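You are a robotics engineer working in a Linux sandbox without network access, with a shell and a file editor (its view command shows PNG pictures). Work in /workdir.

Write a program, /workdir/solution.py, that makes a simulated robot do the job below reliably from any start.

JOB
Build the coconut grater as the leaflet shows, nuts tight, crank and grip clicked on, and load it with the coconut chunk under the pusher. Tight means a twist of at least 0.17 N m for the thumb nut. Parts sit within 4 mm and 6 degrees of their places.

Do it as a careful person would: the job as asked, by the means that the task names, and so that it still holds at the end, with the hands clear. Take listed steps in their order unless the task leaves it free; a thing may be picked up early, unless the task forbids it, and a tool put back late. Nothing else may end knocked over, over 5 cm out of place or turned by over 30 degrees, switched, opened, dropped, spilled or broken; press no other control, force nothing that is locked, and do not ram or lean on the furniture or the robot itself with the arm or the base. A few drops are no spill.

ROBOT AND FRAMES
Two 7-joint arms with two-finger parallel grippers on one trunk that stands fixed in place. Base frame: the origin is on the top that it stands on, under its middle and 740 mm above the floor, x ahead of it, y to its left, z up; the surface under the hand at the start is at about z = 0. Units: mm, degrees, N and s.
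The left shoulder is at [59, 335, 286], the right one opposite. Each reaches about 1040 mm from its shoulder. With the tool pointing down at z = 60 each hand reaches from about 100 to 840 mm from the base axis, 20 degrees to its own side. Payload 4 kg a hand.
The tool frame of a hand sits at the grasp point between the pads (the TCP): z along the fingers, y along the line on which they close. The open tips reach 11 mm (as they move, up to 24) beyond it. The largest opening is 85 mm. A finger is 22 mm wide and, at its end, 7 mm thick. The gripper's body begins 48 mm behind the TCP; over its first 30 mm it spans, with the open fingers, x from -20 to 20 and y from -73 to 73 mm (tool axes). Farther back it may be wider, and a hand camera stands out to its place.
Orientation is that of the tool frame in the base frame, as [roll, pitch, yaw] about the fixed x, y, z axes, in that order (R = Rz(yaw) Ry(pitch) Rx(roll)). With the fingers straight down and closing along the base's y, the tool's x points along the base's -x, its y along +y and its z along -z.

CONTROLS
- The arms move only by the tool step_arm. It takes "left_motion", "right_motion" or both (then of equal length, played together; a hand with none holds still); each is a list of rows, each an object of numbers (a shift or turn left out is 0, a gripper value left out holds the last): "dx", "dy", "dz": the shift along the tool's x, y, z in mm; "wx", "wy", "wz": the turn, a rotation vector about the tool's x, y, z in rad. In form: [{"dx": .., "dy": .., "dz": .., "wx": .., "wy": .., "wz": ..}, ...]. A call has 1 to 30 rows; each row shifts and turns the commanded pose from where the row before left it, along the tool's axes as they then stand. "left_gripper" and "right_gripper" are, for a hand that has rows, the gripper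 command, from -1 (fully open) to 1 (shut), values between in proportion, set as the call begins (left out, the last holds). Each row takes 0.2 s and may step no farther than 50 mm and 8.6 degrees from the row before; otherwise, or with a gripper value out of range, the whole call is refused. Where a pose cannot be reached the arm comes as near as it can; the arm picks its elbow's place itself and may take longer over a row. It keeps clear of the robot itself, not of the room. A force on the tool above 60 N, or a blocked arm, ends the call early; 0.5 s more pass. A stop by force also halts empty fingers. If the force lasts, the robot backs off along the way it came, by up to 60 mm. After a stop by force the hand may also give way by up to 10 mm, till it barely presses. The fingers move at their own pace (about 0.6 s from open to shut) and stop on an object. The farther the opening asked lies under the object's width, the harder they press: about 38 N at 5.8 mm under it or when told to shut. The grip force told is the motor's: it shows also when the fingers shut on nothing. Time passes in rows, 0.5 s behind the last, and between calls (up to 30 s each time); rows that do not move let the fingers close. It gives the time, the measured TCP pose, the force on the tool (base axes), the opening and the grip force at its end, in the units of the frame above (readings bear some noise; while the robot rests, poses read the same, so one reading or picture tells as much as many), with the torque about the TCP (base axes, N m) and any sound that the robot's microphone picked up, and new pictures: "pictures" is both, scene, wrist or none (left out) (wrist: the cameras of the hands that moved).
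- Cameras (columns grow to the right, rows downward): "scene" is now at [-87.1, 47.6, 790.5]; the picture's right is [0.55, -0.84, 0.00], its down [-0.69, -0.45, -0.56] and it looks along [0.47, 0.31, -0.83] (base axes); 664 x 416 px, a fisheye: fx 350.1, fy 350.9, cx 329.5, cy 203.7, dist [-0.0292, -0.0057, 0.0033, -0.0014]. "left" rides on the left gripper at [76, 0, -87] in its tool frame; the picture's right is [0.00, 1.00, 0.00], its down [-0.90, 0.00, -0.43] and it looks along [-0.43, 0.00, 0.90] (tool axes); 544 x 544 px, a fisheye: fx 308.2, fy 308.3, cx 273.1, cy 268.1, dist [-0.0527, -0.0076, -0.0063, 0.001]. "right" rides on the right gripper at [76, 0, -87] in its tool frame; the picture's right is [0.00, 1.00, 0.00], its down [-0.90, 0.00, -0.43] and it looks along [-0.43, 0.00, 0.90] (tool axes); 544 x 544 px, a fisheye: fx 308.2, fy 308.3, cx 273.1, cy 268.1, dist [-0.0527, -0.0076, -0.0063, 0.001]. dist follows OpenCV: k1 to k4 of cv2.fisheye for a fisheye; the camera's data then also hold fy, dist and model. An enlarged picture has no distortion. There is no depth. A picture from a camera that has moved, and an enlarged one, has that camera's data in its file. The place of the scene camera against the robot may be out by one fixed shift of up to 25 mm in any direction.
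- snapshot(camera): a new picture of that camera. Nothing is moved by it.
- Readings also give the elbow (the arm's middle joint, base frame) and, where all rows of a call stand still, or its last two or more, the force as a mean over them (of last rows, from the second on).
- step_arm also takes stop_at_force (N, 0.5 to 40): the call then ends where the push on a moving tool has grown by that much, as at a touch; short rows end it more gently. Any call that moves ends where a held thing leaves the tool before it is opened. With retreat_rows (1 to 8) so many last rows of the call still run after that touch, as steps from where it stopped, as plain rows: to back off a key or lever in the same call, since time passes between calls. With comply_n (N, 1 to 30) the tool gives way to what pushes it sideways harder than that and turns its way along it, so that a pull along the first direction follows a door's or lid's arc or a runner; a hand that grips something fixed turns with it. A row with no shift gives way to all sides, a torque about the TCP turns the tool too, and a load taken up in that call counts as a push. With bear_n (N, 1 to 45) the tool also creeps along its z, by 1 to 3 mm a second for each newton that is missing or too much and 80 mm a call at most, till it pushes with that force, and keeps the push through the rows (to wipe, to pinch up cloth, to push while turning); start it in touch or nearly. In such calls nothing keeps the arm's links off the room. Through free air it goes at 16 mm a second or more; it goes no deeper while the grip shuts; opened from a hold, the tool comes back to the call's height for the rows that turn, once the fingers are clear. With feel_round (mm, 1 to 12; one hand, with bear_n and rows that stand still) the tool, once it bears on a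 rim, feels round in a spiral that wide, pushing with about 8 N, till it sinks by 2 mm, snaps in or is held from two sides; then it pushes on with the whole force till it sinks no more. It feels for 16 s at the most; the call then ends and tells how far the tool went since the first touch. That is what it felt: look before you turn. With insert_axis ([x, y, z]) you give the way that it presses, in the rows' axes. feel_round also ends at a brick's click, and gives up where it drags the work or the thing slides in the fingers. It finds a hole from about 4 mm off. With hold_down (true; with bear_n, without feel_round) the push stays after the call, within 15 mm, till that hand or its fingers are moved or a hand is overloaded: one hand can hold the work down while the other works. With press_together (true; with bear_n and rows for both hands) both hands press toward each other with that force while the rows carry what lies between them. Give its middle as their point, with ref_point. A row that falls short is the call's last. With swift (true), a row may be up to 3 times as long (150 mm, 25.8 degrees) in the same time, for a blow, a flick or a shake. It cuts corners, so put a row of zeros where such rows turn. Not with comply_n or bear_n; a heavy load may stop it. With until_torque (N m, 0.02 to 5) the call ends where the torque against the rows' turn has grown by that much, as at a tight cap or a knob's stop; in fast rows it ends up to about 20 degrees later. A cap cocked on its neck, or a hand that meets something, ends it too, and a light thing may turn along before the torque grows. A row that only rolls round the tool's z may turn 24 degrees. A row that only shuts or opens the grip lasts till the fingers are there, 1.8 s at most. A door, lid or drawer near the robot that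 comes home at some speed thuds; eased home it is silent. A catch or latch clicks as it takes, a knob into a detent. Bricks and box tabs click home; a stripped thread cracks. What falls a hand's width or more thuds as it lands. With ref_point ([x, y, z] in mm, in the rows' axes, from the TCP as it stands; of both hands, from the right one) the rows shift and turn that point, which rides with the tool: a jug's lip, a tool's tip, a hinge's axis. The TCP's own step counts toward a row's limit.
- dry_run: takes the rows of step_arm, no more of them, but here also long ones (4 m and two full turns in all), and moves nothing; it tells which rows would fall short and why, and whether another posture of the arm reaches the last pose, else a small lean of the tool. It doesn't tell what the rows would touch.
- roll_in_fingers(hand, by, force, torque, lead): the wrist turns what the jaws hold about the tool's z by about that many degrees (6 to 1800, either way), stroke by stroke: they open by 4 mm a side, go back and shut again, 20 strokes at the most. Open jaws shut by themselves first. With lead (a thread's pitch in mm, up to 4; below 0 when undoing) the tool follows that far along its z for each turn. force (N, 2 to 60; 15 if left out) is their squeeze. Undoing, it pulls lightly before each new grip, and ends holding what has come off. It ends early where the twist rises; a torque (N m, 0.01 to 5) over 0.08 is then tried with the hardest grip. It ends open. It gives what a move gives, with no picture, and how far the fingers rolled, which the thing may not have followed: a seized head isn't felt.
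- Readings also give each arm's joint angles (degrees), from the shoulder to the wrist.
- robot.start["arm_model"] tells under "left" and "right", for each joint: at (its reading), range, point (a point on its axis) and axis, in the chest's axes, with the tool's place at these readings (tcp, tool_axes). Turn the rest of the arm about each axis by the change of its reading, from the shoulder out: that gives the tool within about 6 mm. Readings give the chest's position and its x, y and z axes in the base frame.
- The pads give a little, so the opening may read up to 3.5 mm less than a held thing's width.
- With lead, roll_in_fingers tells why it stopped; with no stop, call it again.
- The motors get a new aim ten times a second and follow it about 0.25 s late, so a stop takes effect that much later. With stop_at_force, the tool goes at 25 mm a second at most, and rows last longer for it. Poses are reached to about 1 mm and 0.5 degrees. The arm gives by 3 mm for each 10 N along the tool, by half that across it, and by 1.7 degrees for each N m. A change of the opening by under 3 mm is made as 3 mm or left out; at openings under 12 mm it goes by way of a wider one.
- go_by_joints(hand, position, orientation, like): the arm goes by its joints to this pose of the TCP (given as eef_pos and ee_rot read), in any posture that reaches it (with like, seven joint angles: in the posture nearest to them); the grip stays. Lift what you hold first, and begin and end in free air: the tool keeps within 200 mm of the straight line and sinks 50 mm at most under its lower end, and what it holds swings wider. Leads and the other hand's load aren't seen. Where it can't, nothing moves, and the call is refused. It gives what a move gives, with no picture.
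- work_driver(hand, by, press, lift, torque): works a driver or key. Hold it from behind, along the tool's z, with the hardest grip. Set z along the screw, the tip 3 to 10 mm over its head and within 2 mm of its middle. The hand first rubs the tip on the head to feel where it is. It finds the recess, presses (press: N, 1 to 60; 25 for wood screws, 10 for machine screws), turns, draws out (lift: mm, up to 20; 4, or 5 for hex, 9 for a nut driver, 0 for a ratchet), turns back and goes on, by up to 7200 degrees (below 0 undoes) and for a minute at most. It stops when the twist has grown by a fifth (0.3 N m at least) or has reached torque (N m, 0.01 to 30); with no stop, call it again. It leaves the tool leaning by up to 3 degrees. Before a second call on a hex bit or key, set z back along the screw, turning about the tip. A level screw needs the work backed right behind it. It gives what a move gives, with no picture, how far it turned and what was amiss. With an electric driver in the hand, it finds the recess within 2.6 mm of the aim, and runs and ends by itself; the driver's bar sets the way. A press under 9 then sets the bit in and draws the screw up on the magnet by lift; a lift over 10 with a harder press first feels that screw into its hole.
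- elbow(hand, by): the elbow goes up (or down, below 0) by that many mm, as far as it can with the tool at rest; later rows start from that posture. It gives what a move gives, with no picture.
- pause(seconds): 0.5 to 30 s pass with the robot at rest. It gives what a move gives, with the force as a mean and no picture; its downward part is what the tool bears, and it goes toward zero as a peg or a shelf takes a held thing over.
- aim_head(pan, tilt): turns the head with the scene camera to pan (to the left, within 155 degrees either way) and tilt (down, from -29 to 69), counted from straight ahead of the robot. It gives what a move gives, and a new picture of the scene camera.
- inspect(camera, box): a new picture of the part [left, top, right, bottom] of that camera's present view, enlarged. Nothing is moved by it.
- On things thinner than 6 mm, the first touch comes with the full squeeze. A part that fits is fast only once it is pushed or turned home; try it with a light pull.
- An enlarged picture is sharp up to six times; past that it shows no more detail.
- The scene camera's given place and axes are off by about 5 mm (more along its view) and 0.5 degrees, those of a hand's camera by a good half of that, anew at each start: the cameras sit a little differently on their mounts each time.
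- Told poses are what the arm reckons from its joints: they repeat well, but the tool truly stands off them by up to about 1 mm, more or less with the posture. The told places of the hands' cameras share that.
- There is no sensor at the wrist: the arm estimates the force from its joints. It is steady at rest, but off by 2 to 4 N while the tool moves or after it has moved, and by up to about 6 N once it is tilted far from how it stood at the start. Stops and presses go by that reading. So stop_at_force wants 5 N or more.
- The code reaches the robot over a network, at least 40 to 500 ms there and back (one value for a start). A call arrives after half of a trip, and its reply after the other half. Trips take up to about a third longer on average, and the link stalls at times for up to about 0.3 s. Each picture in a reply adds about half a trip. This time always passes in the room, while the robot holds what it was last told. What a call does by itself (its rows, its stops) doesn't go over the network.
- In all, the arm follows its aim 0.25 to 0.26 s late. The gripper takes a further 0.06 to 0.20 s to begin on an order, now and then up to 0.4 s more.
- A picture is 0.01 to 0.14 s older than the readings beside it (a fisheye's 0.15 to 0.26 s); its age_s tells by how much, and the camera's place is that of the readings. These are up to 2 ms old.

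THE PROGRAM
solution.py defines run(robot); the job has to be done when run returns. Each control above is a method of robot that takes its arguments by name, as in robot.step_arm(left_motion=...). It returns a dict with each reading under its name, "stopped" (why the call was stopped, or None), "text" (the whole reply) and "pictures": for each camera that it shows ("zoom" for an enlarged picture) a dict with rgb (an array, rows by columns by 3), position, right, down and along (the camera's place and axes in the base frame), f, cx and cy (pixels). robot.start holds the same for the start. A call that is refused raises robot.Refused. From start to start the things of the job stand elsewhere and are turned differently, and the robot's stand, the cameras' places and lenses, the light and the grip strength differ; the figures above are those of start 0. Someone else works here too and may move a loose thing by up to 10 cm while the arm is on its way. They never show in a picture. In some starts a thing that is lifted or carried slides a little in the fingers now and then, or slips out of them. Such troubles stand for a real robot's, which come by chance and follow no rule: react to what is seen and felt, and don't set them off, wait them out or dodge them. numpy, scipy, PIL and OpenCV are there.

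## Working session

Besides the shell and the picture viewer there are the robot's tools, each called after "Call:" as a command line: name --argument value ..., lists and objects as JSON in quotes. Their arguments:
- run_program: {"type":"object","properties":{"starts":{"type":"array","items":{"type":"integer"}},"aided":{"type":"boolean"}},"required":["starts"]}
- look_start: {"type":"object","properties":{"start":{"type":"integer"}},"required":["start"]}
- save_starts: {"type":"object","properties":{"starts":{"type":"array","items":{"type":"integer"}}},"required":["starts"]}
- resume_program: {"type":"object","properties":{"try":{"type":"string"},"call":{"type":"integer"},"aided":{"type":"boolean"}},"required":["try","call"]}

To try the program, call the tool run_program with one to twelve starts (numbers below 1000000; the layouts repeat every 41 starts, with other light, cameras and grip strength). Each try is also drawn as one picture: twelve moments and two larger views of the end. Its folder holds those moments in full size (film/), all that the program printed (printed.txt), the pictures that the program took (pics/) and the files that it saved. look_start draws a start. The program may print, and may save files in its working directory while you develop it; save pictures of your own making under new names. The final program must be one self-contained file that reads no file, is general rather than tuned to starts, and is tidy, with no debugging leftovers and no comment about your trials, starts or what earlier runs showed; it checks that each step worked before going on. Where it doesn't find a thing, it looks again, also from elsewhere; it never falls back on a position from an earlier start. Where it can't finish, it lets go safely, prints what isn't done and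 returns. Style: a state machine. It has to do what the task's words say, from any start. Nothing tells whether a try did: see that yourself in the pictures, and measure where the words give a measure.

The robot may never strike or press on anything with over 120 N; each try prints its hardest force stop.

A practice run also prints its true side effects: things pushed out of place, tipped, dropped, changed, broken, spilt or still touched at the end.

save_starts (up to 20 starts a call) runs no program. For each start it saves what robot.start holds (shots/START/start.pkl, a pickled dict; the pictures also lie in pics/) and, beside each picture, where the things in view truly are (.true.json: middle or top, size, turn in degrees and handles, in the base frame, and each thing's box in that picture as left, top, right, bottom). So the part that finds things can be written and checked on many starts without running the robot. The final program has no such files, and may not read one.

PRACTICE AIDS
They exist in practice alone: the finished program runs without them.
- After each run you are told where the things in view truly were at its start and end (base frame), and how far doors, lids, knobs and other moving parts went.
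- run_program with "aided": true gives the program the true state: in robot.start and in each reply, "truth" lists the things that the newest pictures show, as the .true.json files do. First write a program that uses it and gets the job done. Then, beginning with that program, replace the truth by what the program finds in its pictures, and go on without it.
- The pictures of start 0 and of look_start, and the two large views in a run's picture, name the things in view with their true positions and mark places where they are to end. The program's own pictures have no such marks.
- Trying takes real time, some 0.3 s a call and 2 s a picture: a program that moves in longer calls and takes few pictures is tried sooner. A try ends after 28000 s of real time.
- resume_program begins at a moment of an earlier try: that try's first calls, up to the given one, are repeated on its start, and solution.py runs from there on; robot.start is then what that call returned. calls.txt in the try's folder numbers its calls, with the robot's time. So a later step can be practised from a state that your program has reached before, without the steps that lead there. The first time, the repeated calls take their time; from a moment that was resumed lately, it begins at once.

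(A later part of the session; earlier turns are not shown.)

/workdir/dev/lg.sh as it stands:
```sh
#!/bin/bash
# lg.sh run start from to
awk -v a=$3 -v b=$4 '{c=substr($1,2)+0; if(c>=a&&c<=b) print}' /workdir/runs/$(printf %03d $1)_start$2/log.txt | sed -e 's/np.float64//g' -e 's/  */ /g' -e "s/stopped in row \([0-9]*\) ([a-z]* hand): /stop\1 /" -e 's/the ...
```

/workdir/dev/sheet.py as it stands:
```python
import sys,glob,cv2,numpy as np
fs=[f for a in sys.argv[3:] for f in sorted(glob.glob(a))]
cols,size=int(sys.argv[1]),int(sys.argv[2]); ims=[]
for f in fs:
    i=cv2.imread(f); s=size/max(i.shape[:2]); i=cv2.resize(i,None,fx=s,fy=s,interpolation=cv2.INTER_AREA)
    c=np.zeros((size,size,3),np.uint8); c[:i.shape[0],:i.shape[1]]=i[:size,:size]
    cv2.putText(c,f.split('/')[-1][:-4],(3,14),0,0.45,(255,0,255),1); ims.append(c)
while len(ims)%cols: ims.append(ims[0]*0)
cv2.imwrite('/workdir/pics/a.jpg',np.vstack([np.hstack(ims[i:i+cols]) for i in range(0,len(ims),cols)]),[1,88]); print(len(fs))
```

```bash
cd /workdir; dev/lg.sh 43 0 500 740 200 | grep -v "locate group" | sed -n 8,130p
```

```text
[507 1004s] step right 3 {} [435.9, 97.0, 165.6] F [-4.6, -24.1, 4.4] w 23.9 37.2 ['heard: snap']
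[508 1006s] step right 8 {} [433.3, 89.8, 165.4] F [1.8, 2.6, -4.6] w 23.7 37.3 
[508 1006s] RELEASE crank 
[515 1021s] step left 21 {'t_force': 25} [434.5, 217.5, 312.1] F [-2.4, 1.0, -0.6] w 61.2 0.1 
[515 1021s] VERIFY crank 
[516 1021s] swing True 81.5 -36:26 -17:21 -5:34 -4:37 9:26 20:19 42:26 42:25 68:26 81:69 82:71 95:26 106:25 123:41 129:41 err[-1.8 1.1 -0.9] y-1.0 t90 #4
[516 1021s] locate crank 0.65 d[ 0.6 -0.8 0.4] r[-0.1 -0.1 0.4] err[-0.4 0.1 -0.1] y-1.0 t90 #5
[516 1021s] CHOOSE 
[516 1021s] TURN_CRANK crank 
[519 1032s] step right 3 {'gripper': 0.34} [501.6, 27.3, 245.7] F [0.2, 0.4, -0.6] w 27.6 0.0 
[520 1032s] swing True 82.1 -27:30 -27:33 -12:28 -8:23 16:28 26:41 35:39 50:31 63:38 82:59 82:59 101:30 102:30 123:47 err[-2.1 1.1 -0.1] y-1.0 t90 #6
[520 1032s] locate crank 0.72 d[ 0.5 -0.4 0.4] r[0.1 0.1 0.2] err[-0.5 0.3 0. ] y-1.0 t90 #7
[521 1035s] step right 6 {} [500.8, 59.9, 191.8] F [0.9, 0.1, 0.9] w 27.6 0.1 
[522 1037s] step right 8 {'t_force': 10} [501.6, 79.6, 157.0] F [1.0, 1.6, 0.5] w 27.6 0.0 
[523 1038s] step right 3 {'gripper': 0.87} [500.8, 79.9, 157.4] F [0.4, 1.4, -0.7] w 8.1 30.2 
[524 1041s] step right 24 {'t_force': 20} [500.2, 74.1, 136.0] F [1.1, -0.9, 0.6] w 7.6 29.7 ['stop11 force
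[525 1042s] step right 2 {} [500.4, 73.9, 136.2] F [1.7, -1.3, 1.2] w 7.6 30.8 
[526 1044s] step right 3 {'gripper': 0.34} [499.7, 74.2, 135.7] F [1.4, -0.9, -0.3] w 27.6 0.1 
[527 1045s] step right 6 {} [498.4, 58.9, 161.2] F [1.2, -0.3, -1.4] w 27.6 0.0 
[528 1047s] step right 6 {} [495.8, 21.4, 226.0] F [-0.1, 0.6, -0.3] w 27.6 0.0 
[529 1047s] swing True 120.6 -27:32 -27:36 -13:29 5:30 21:28 25:35 31:40 57:33 67:43 67:43 85:25 92:18 112:55 121:61 err[-7.9 7.6 31.1] y1.0 t99 #8
[529 1047s] locate crank 0.37 d[-0. -0. 0.] r[ 0.3 0.7 -0.5] err[-7.5 7.7 31.5] y1.0 t99 #9
[529 1047s] CHOOSE 
[529 1047s] TURN_CRANK crank 
[531 1051s] step right 3 {'gripper': 0.34} [492.3, 27.6, 290.5] F [1.0, 0.0, -0.7] w 27.6 0.0 
[532 1051s] swing False 120.6 -33:12 -20:43 -15:31 3:25 21:36 22:41 29:30 55:32 61:31 67:28 77:36 98:18 111:34 125:39 134:37 146:37 153:31 err[-7.9 7.6 31.1] y1.0 t99 #10
[533 1054s] step right 6 {} [490.7, 59.9, 234.8] F [0.4, 0.1, -1.4] w 27.6 0.0 
[534 1056s] step right 8 {'t_force': 10} [491.2, 80.0, 200.3] F [0.2, -0.5, -0.3] w 27.6 0.1 
[535 1058s] step right 3 {'gripper': 0.87} [491.1, 80.0, 200.5] F [0.2, -0.6, 0.0] w 5.3 0.1 
[536 1059s] step right 2 {} [491.1, 80.1, 200.5] F [0.2, -0.6, 0.0] w 5.3 0.0 
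[537 1060s] step right 3 {'gripper': 0.34} [490.1, 79.4, 200.3] F [1.3, 0.3, 0.4] w 28.3 0.2 
[538 1062s] step right 6 {} [490.8, 65.2, 226.3] F [0.6, 0.1, 0.2] w 28.3 0.1 
[539 1064s] step right 6 {} [490.5, 27.3, 291.1] F [1.4, 1.3, 0.0] w 28.3 0.1 
[540 1064s] swing False 120.6 -32:10 -20:46 -15:27 3:23 21:29 22:34 30:32 55:30 66:28 67:27 77:37 99:17 111:35 124:46 128:39 146:34 153:30 err[-7.9 7.6 31.1] y1.0 t99 #11
[540 1064s] CHOOSE 
[540 1064s] APPROACH crank grip 
[542 1070s] GRASP crank grip right 5.9 [0.2, 0.09, -0.98]
[544 1072s] locate grip 0.98 d[-1. -2.8 -0.3] r[-0. 0. -0.] err[-0.3 -1.1 0.1] y24.0 t88 #12
[546 1074s] locate grip 0.91 d[-0. -0.3 -0.4] r[0. 0. 0.] err[-0.3 -1.4 -0.3] y24.0 t88 #13
[547 1077s] step right 10 {'t_force': 10} [192.1, -8.1, 26.9] F [-1.0, 0.7, 1.0] w 35.2 0.1 
[548 1078s] step right 3 {'gripper': 1.0} [191.9, -7.9, 28.1] F [-0.9, 0.6, 2.2] w 20.7 38.3 
[548 1078s] LIFT crank grip 
[550 1083s] CARRY crank grip 
[551 1083s] locate grip 0.76 d[ 0.1 0.3 -0.3] r[ 0.1 -0.2 0.3] err[-1.3 -0.7 -0.7] y33.0 t88 #14
[553 1091s] STEADY crank grip 
[556 1097s] locate base 0.80 d[-0.3 -0.1 0.1] r[ 0. -0. -0.] err[-0.1 0.9 -0.3] y-91.0 t0 #15
[558 1101s] step left 9 {'t_force': 10} [433.9, 164.4, 220.8] F [-1.9, -0.3, -1.6] w 61.2 0.1 
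[560 1104s] ALIGN crank grip right 2.4 [-0.23, 0.25, -0.94]
[561 1104s] locate grip 0.84 d[-0.5 -0.3 -0.3] r[-0.1 0.1 0.5] err[ 0.3 -2.3 -1.6] y2.0 t89 #16
[563 1106s] swing True 75.5 -32:10 -25:6 -18:4 -4:8 14:7 24:20 32:19 49:17 67:56 75:88 80:82 91:71 98:38 124:41 129:37 144:39 151:44 err[-1.2 -0.8 -2.9] y-1.0 t90 #20
[563 1106s] locate crank 0.88 d[-0.1 -0.5 0.3] r[ 0.3 -0.9 0.5] err[-0. -1.2 -2.5] y-1.0 t90 #21
[563 1106s] locate crank 0.88 d[ 0.1 -0. 0.2] r[ 0. -0.1 -0. ] err[ 0.1 -1.2 -2.2] y-1.0 t90 #22
[564 1106s] locate crankPEG 0.91 d[-1.7 0.1 0.1] r[0. 0. 0.] err[-2.7 -1.1 -2.1] y-1.0 t90 #23
[565 1109s] !! align: the crank has moved
[565 1109s] RECOVER crank grip 
[566 1110s] step right 1 {'t_force': 25} [508.5, 20.3, 259.4] F [1.4, -0.4, -0.9] w 20.7 38.0 
[569 1118s] step left 22 {'t_force': 25} [435.1, 217.4, 304.8] F [-2.7, 1.4, -2.1] w 61.2 0.0 
[569 1118s] CARRY crank grip 
[570 1118s] locate grip 0.84 d[-0. -0.1 0. ] r[-0. 0. 0.1] err[ 0.2 -2.1 -1.3] y2.0 t89 #24
[572 1124s] STEADY crank grip 
[575 1130s] locate base 0.84 d[ 0.1 -0. -0. ] r[-0. 0. 0.1] err[ 0. 0.9 -0.3] y-91.0 t0 #25
[577 1134s] step left 9 {'t_force': 10} [434.3, 164.5, 221.1] F [-3.1, 1.4, -1.4] w 61.2 0.1 
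[579 1137s] ALIGN crank grip right 2.6 [-0.22, 0.26, -0.94]
[580 1137s] locate grip 0.84 d[ 0. -0.3 0.1] r[-0.1 0. -0.7] err[-0.8 -1.9 -1.8] y0.0 t90 #26
[582 1139s] swing True 77.9 -34:1 -28:11 -13:10 -4:5 15:8 25:11 34:18 45:24 66:49 78:95 79:94 89:65 109:32 err[-2.5 -1. -2.2] y-1.0 t90 #30
[582 1139s] locate crank 0.82 d[-0.1 -0.4 -0. ] r[ 0.1 -0.3 0.2] err[-1.2 -1.1 -2.5] y-1.0 t90 #31
[582 1139s] locate crank 0.82 d[-0. -0. -0.] r[ 0. -0. 0.] err[-1.2 -1.1 -2.5] y-1.0 t90 #32
[583 1139s] locate crankPEG 0.93 d[-1.6 -0. 0. ] r[0. 0. 0.] err[-2.8 -1.2 -2.5] y-1.0 t90 #33
[584 1142s] INSERT crank grip 
[585 1144s] lag [-0. 0. 0.6] -0.3 0.3 deg
[586 1146s] lag [ 0.9 -0. 0.8] -22.4 0.3 deg
[586 1146s] step right 15 {'t_force': 8} [504.6, 68.0, 153.4] F [1.5, -0.3, 0.4] w 20.7 38.7 ['stop7 force
[586 1146s] !! insert: the crank grip stopped 18 mm short of its seat
[586 1146s] RECOVER crank grip 
[587 1147s] step right 3 {'t_force': 25} [502.5, 53.9, 152.8] F [0.5, -1.3, -1.2] w 20.7 37.7 
[588 1151s] step right 14 {'t_force': 25} [514.2, 19.0, 208.5] F [0.5, -0.8, -0.6] w 20.7 37.7 
[591 1158s] step left 21 {'t_force': 25} [436.0, 217.3, 312.1] F [-1.8, -0.5, -2.2] w 62.3 0.0 
[591 1158s] CARRY crank grip 
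[592 1158s] locate grip 0.85 d[-0.1 0.3 0. ] r[ 0. 0. -0.1] err[-0.9 -2.1 -1.5] y-1.0 t90 #34
[594 1164s] STEADY crank grip 
[597 1169s] locate base 0.85 d[ 0.1 -0.5 -0.1] r[ 0. -0. -0.] err[ 0.1 0.4 -0.4] y-91.0 t0 #35
[599 1174s] step left 9 {'t_force': 10} [435.1, 164.1, 220.5] F [-1.1, 0.8, 0.6] w 62.3 0.0 
[601 1177s] ALIGN crank grip right 2.8 [-0.19, 0.26, -0.95]
[602 1177s] locate grip 0.86 d[-0.4 0. 0. ] r[ 0. 0. -0.1] err[-0.7 -1.9 -1.5] y-1.0 t90 #36
[604 1179s] swing True 78.2 -37:7 -25:9 -15:11 -2:3 14:6 25:12 37:17 47:21 67:49 78:91 80:88 90:57 108:36 err[-2.3 -1. -2.5] y-1.0 t90 #40
[604 1179s] locate crank 0.80 d[-0.3 -0.5 0.4] r[-0.1 -0.4 0.1] err[-1.1 -1. -2.5] y-1.0 t90 #41
[604 1179s] locate crank 0.81 d[ 0.1 -0. 0.1] r[ 0. -0.1 -0. ] err[-1. -1.1 -2.4] y-1.0 t90 #42
[605 1179s] locate crankPEG 0.91 d[-1.5 -0. 0. ] r[0. 0. 0.] err[-2.5 -1.1 -2.3] y-1.0 t90 #43
[606 1182s] INSERT crank grip 
[607 1184s] lag [-0.2 0. 0.1] -0.7 0.2 deg
[608 1187s] lag [ 0.9 -0. 0.5] -3.7 0.1 deg
[608 1187s] step right 15 {'t_force': 8} [505.6, 87.5, 153.4] F [0.5, -6.2, 1.0] w 20.7 38.0 
[608 1187s] CLICK crank grip 
[609 1188s] step right 3 {} [506.1, 88.7, 153.2] F [1.0, -8.6, 1.6] w 20.7 38.2 
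[610 1190s] step right 3 {} [506.2, 89.9, 153.4] F [0.0, -11.3, 1.7] w 20.7 37.5 ['heard: snap']
[611 1191s] step right 5 {} [505.0, 87.5, 153.5] F [0.8, 0.8, 0.9] w 20.7 38.0 
[611 1191s] RELEASE crank grip 
[618 1205s] step left 22 {'t_force': 25} [436.6, 217.7, 313.2] F [-2.1, -1.1, -2.5] w 62.3 0.1 
[618 1205s] VERIFY crank grip 
[619 1205s] swing True 80.6 -33:10 -25:1 -11:27 0:31 13:37 27:45 28:45 51:50 64:75 72:75 81:87 97:71 99:72 115:57 err[-2.2 -1.1 -0.3] y-1.0 t90 #47
[619 1205s] locate grip 0.96 d[-1.9 0.2 -0.6] r[ 0.1 -0. 0.2] err[-0.4 -1.4 -1.9] y-4.0 t90 #49
[619 1205s] CHOOSE 
[619 1205s] TURN_CRANK crank grip 
[624 1224s] step right 3 {'gripper': 0.18} [555.1, 27.8, 228.1] F [0.5, -1.5, -0.6] w 35.2 0.1 
[625 1224s] swing True 82.3 -33:11 -30:9 -14:14 -1:22 9:20 17:21 35:19 46:27 54:28 82:74 82:75 98:24 111:36 124:48 err[-0.9 -1.1 0.7] y-1.0 t90 #50
[626 1227s] step right 6 {} [526.8, 62.7, 184.0] F [0.9, -0.9, 1.4] w 35.2 0.1 
[627 1230s] step right 8 {'t_force': 10} [509.0, 83.2, 153.1] F [0.3, -0.7, -0.1] w 35.2 0.0 
[628 1231s] step right 3 {'gripper': 0.56} [509.5, 82.7, 154.5] F [1.0, -1.3, -0.4] w 20.7 17.9 
[629 1237s] step right 24 {'t_force': 20} [457.8, 76.4, 99.1] F [1.5, -2.8, -0.5] w 20.7 7.8 ['stop24 force
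[630 1238s] step right 2 {} [458.1, 76.4, 98.6] F [1.4, -2.2, 0.1] w 20.7 9.7 
[631 1239s] step right 3 {'gripper': 0.18} [457.6, 76.2, 98.2] F [-0.4, -2.8, -0.2] w 35.6 0.0 
[632 1241s] step right 6 {} [470.0, 60.9, 121.3] F [2.4, -1.2, -2.0] w 35.6 0.1 
[633 1243s] step right 6 {} [499.8, 22.2, 177.8] F [2.0, -1.1, 0.5] w 35.6 0.0 
[634 1243s] swing False 82.4 -33:18 -24:14 -16:19 -1:28 11:24 24:32 37:34 48:27 67:32 69:32 91:38 92:36 110:21 122:30 err[22.1 4.3 3.8] y-9.0 t91 #52
[634 1243s] CHOOSE 
[634 1243s] TURN_CRANK crank 
[636 1246s] step right 3 {'gripper': 0.18} [529.0, 27.5, 241.5] F [0.6, -1.2, 0.0] w 35.6 0.0 
[637 1246s] swing False 82.4 -29:8 -28:9 -11:17 3:18 11:18 21:19 32:18 48:25 60:31 68:34 79:29 98:20 110:24 127:44 err[22.1 4.3 3.8] y-9.0 t91 #53
[638 1249s] step right 6 {} [515.4, 63.0, 187.9] F [0.6, -0.9, -1.3] w 35.6 0.0 
[639 1252s] step right 8 {'t_force': 10} [509.2, 81.4, 156.6] F [3.2, -3.4, 2.8] w 35.6 0.1 
[640 1253s] step right 3 {'gripper': 0.56} [507.3, 83.5, 155.2] F [1.8, -1.1, 1.2] w 18.4 0.0 
[641 1254s] step right 2 {} [507.3, 83.5, 155.2] F [1.6, -1.1, 1.0] w 18.4 0.2 
[642 1256s] step right 3 {'gripper': 0.18} [508.5, 83.5, 155.5] F [3.2, -1.8, 1.4] w 35.6 0.0 
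```

```bash
cd /workdir && python3 dev/sheet.py 4 380 runs/043_start0/L008* runs/043_start0/L010* runs/043_start0/L030* runs/043_start0/L033* runs/043_start0/L050* runs/043_start0/L052* runs/043_start0/L053* runs/043_start0/L054*; dev/lg.sh 43 0 643 740 200 | grep -v "locate group" | grep -E "swing|TURN|!!|audit|step.*force': 20|VERIFY" | cut -c1-190
```

```text
8
[645 1259s] swing False 82.4 -29:9 -28:10 -10:16 3:17 14:19 21:20 41:25 49:29 59:30 75:29 77:27 97:23 111:25 127:45 err[22.1 4.3 4.8] y-9.0 t91 #54
[668 1301s] VERIFY coconut chunk 
[669 1301s] TURN_CRANK coconut chunk 
[673 1307s] swing True 74.4 -29:18 -29:18 -11:23 -8:20 16:16 22:23 33:22 52:17 69:24 74:72 74:73 104:22 106:25 123:33 err[-0.7 1.5 -1.2] y-9.0 t91 #70
[677 1317s] step left 24 {'t_force': 20} [460.8, 77.6, 113.9] F [-1.9, 1.1, 3.5] w 20.5 17.4 ['stop15 force
[682 1324s] swing True 50.6 -31:15 -30:15 -13:26 5:17 16:21 27:20 36:17 51:71 51:67 71:8 92:25 93:24 103:23 err[-1.6 2.1 -1.6] y-7.0 t91 #72
[682 1324s] TURN_CRANK crank 
[685 1327s] swing True 50.6 -29:18 -29:19 -11:24 -8:20 18:22 20:22 38:22 51:69 51:65 72:7 82:8 err[-1.7 2. -1.6] y-7.0 t91 #74
[689 1338s] step left 18 {'t_force': 20} [442.0, 80.3, 102.0] F [0.8, 2.2, 4.0] w 20.5 18.0 ['stop14 force
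[694 1344s] swing False 49.9 -35:12 -20:22 -17:19 -0:19 11:18 31:43 31:43 52:16 56:17 74:12 90:27 err[9.3 1.1 4.2] y-7.0 t91 #76
[714 1374s] VERIFY pusher 
[715 1374s] TURN_CRANK pusher 
[718 1379s] swing True 32.6 -29:15 -29:16 -11:28 -4:16 11:18 33:73 33:71 46:21 61:13 70:14 91:19 err[-0.9 2.1 -0.9] y-7.0 t91 #90
[718 1379s] TURN_CRANK crank 
[721 1383s] swing True 32.9 -31:15 -31:15 -13:21 3:13 12:18 33:69 33:66 56:16 63:15 65:15 err[-0.9 2. -0.7] y-7.0 t91 #92
[725 1392s] step left 12 {'t_force': 20} [410.2, 85.1, 94.2] F [9.6, -0.4, 1.5] w 21.6 19.9 
[730 1398s] swing True 4.5 -42:17 -18:32 -17:32 5:77 5:72 25:30 44:19 err[ 0.2 2.2 -1. ] y-2.0 t91 #94
[732 1403s] !! The grater is built and loaded.
[733 1403s] audit bowl[0,2,0] y-64 t0 post[0,1,0] y-180 t0 pin[1,-2,1] y0 t3 cradle[0,1,0] y-3 t0 drum[-1,0,1] y88 t91 hood[0,0,1] y-2 t0 nut[-2,1,1] y59 t0 nut[3,0,1] y21 t0 crank[-1,1,0] y
```

View /workdir/pics/a.jpg

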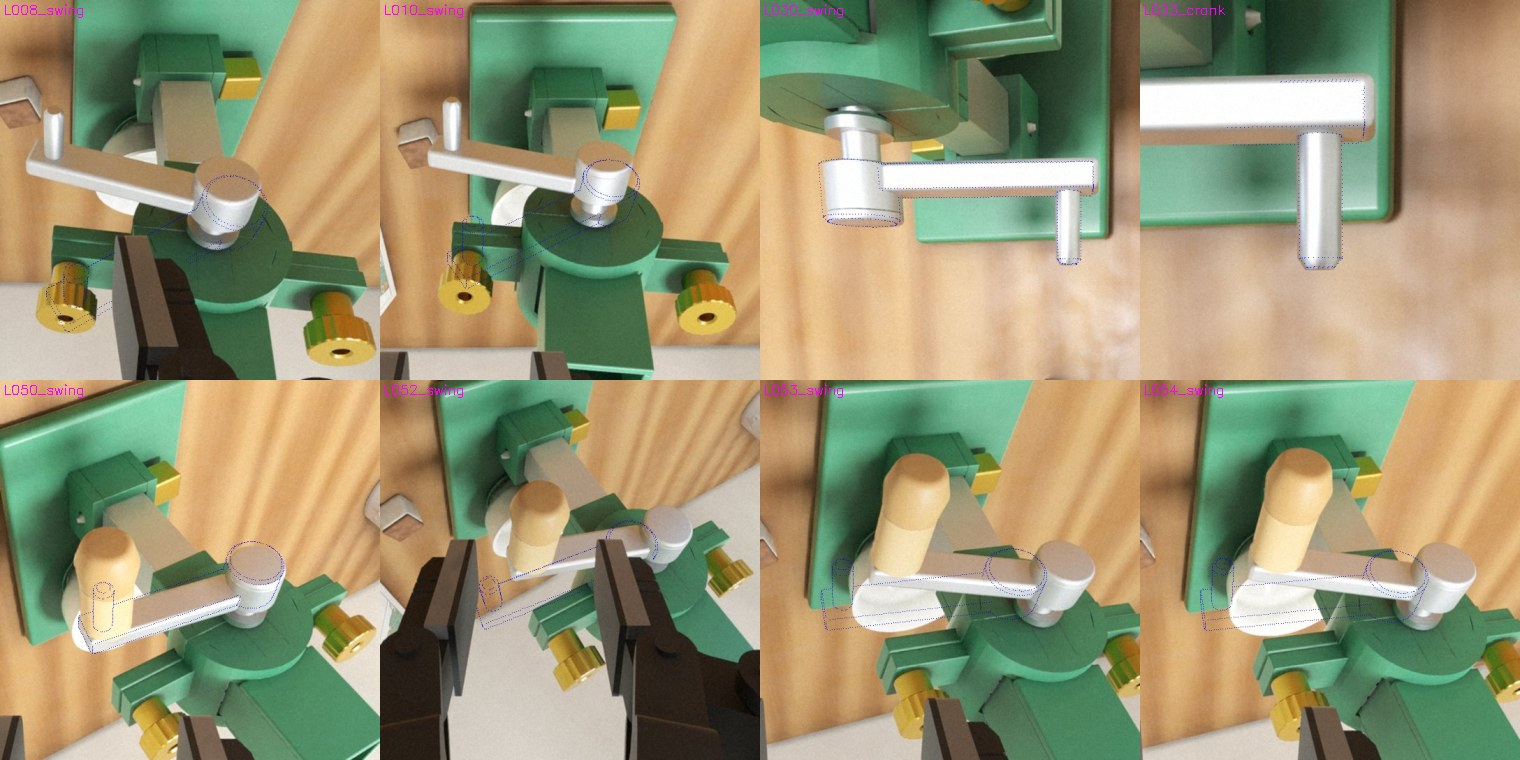

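```bash
cd /workdir && wc -l src/*.py
```

```text
    95 src/a_geom.py
   160 src/b_shapes.py
   262 src/c_parts.py
   212 src/d_view.py
   152 src/e_room.py
   178 src/f_arm.py
   168 src/g_plan.py
   225 src/h2_survey.py
   210 src/h_scene.py
   332 src/i_choice.py
   168 src/j_body.py
   529 src/k_job.py
  2691 total
```

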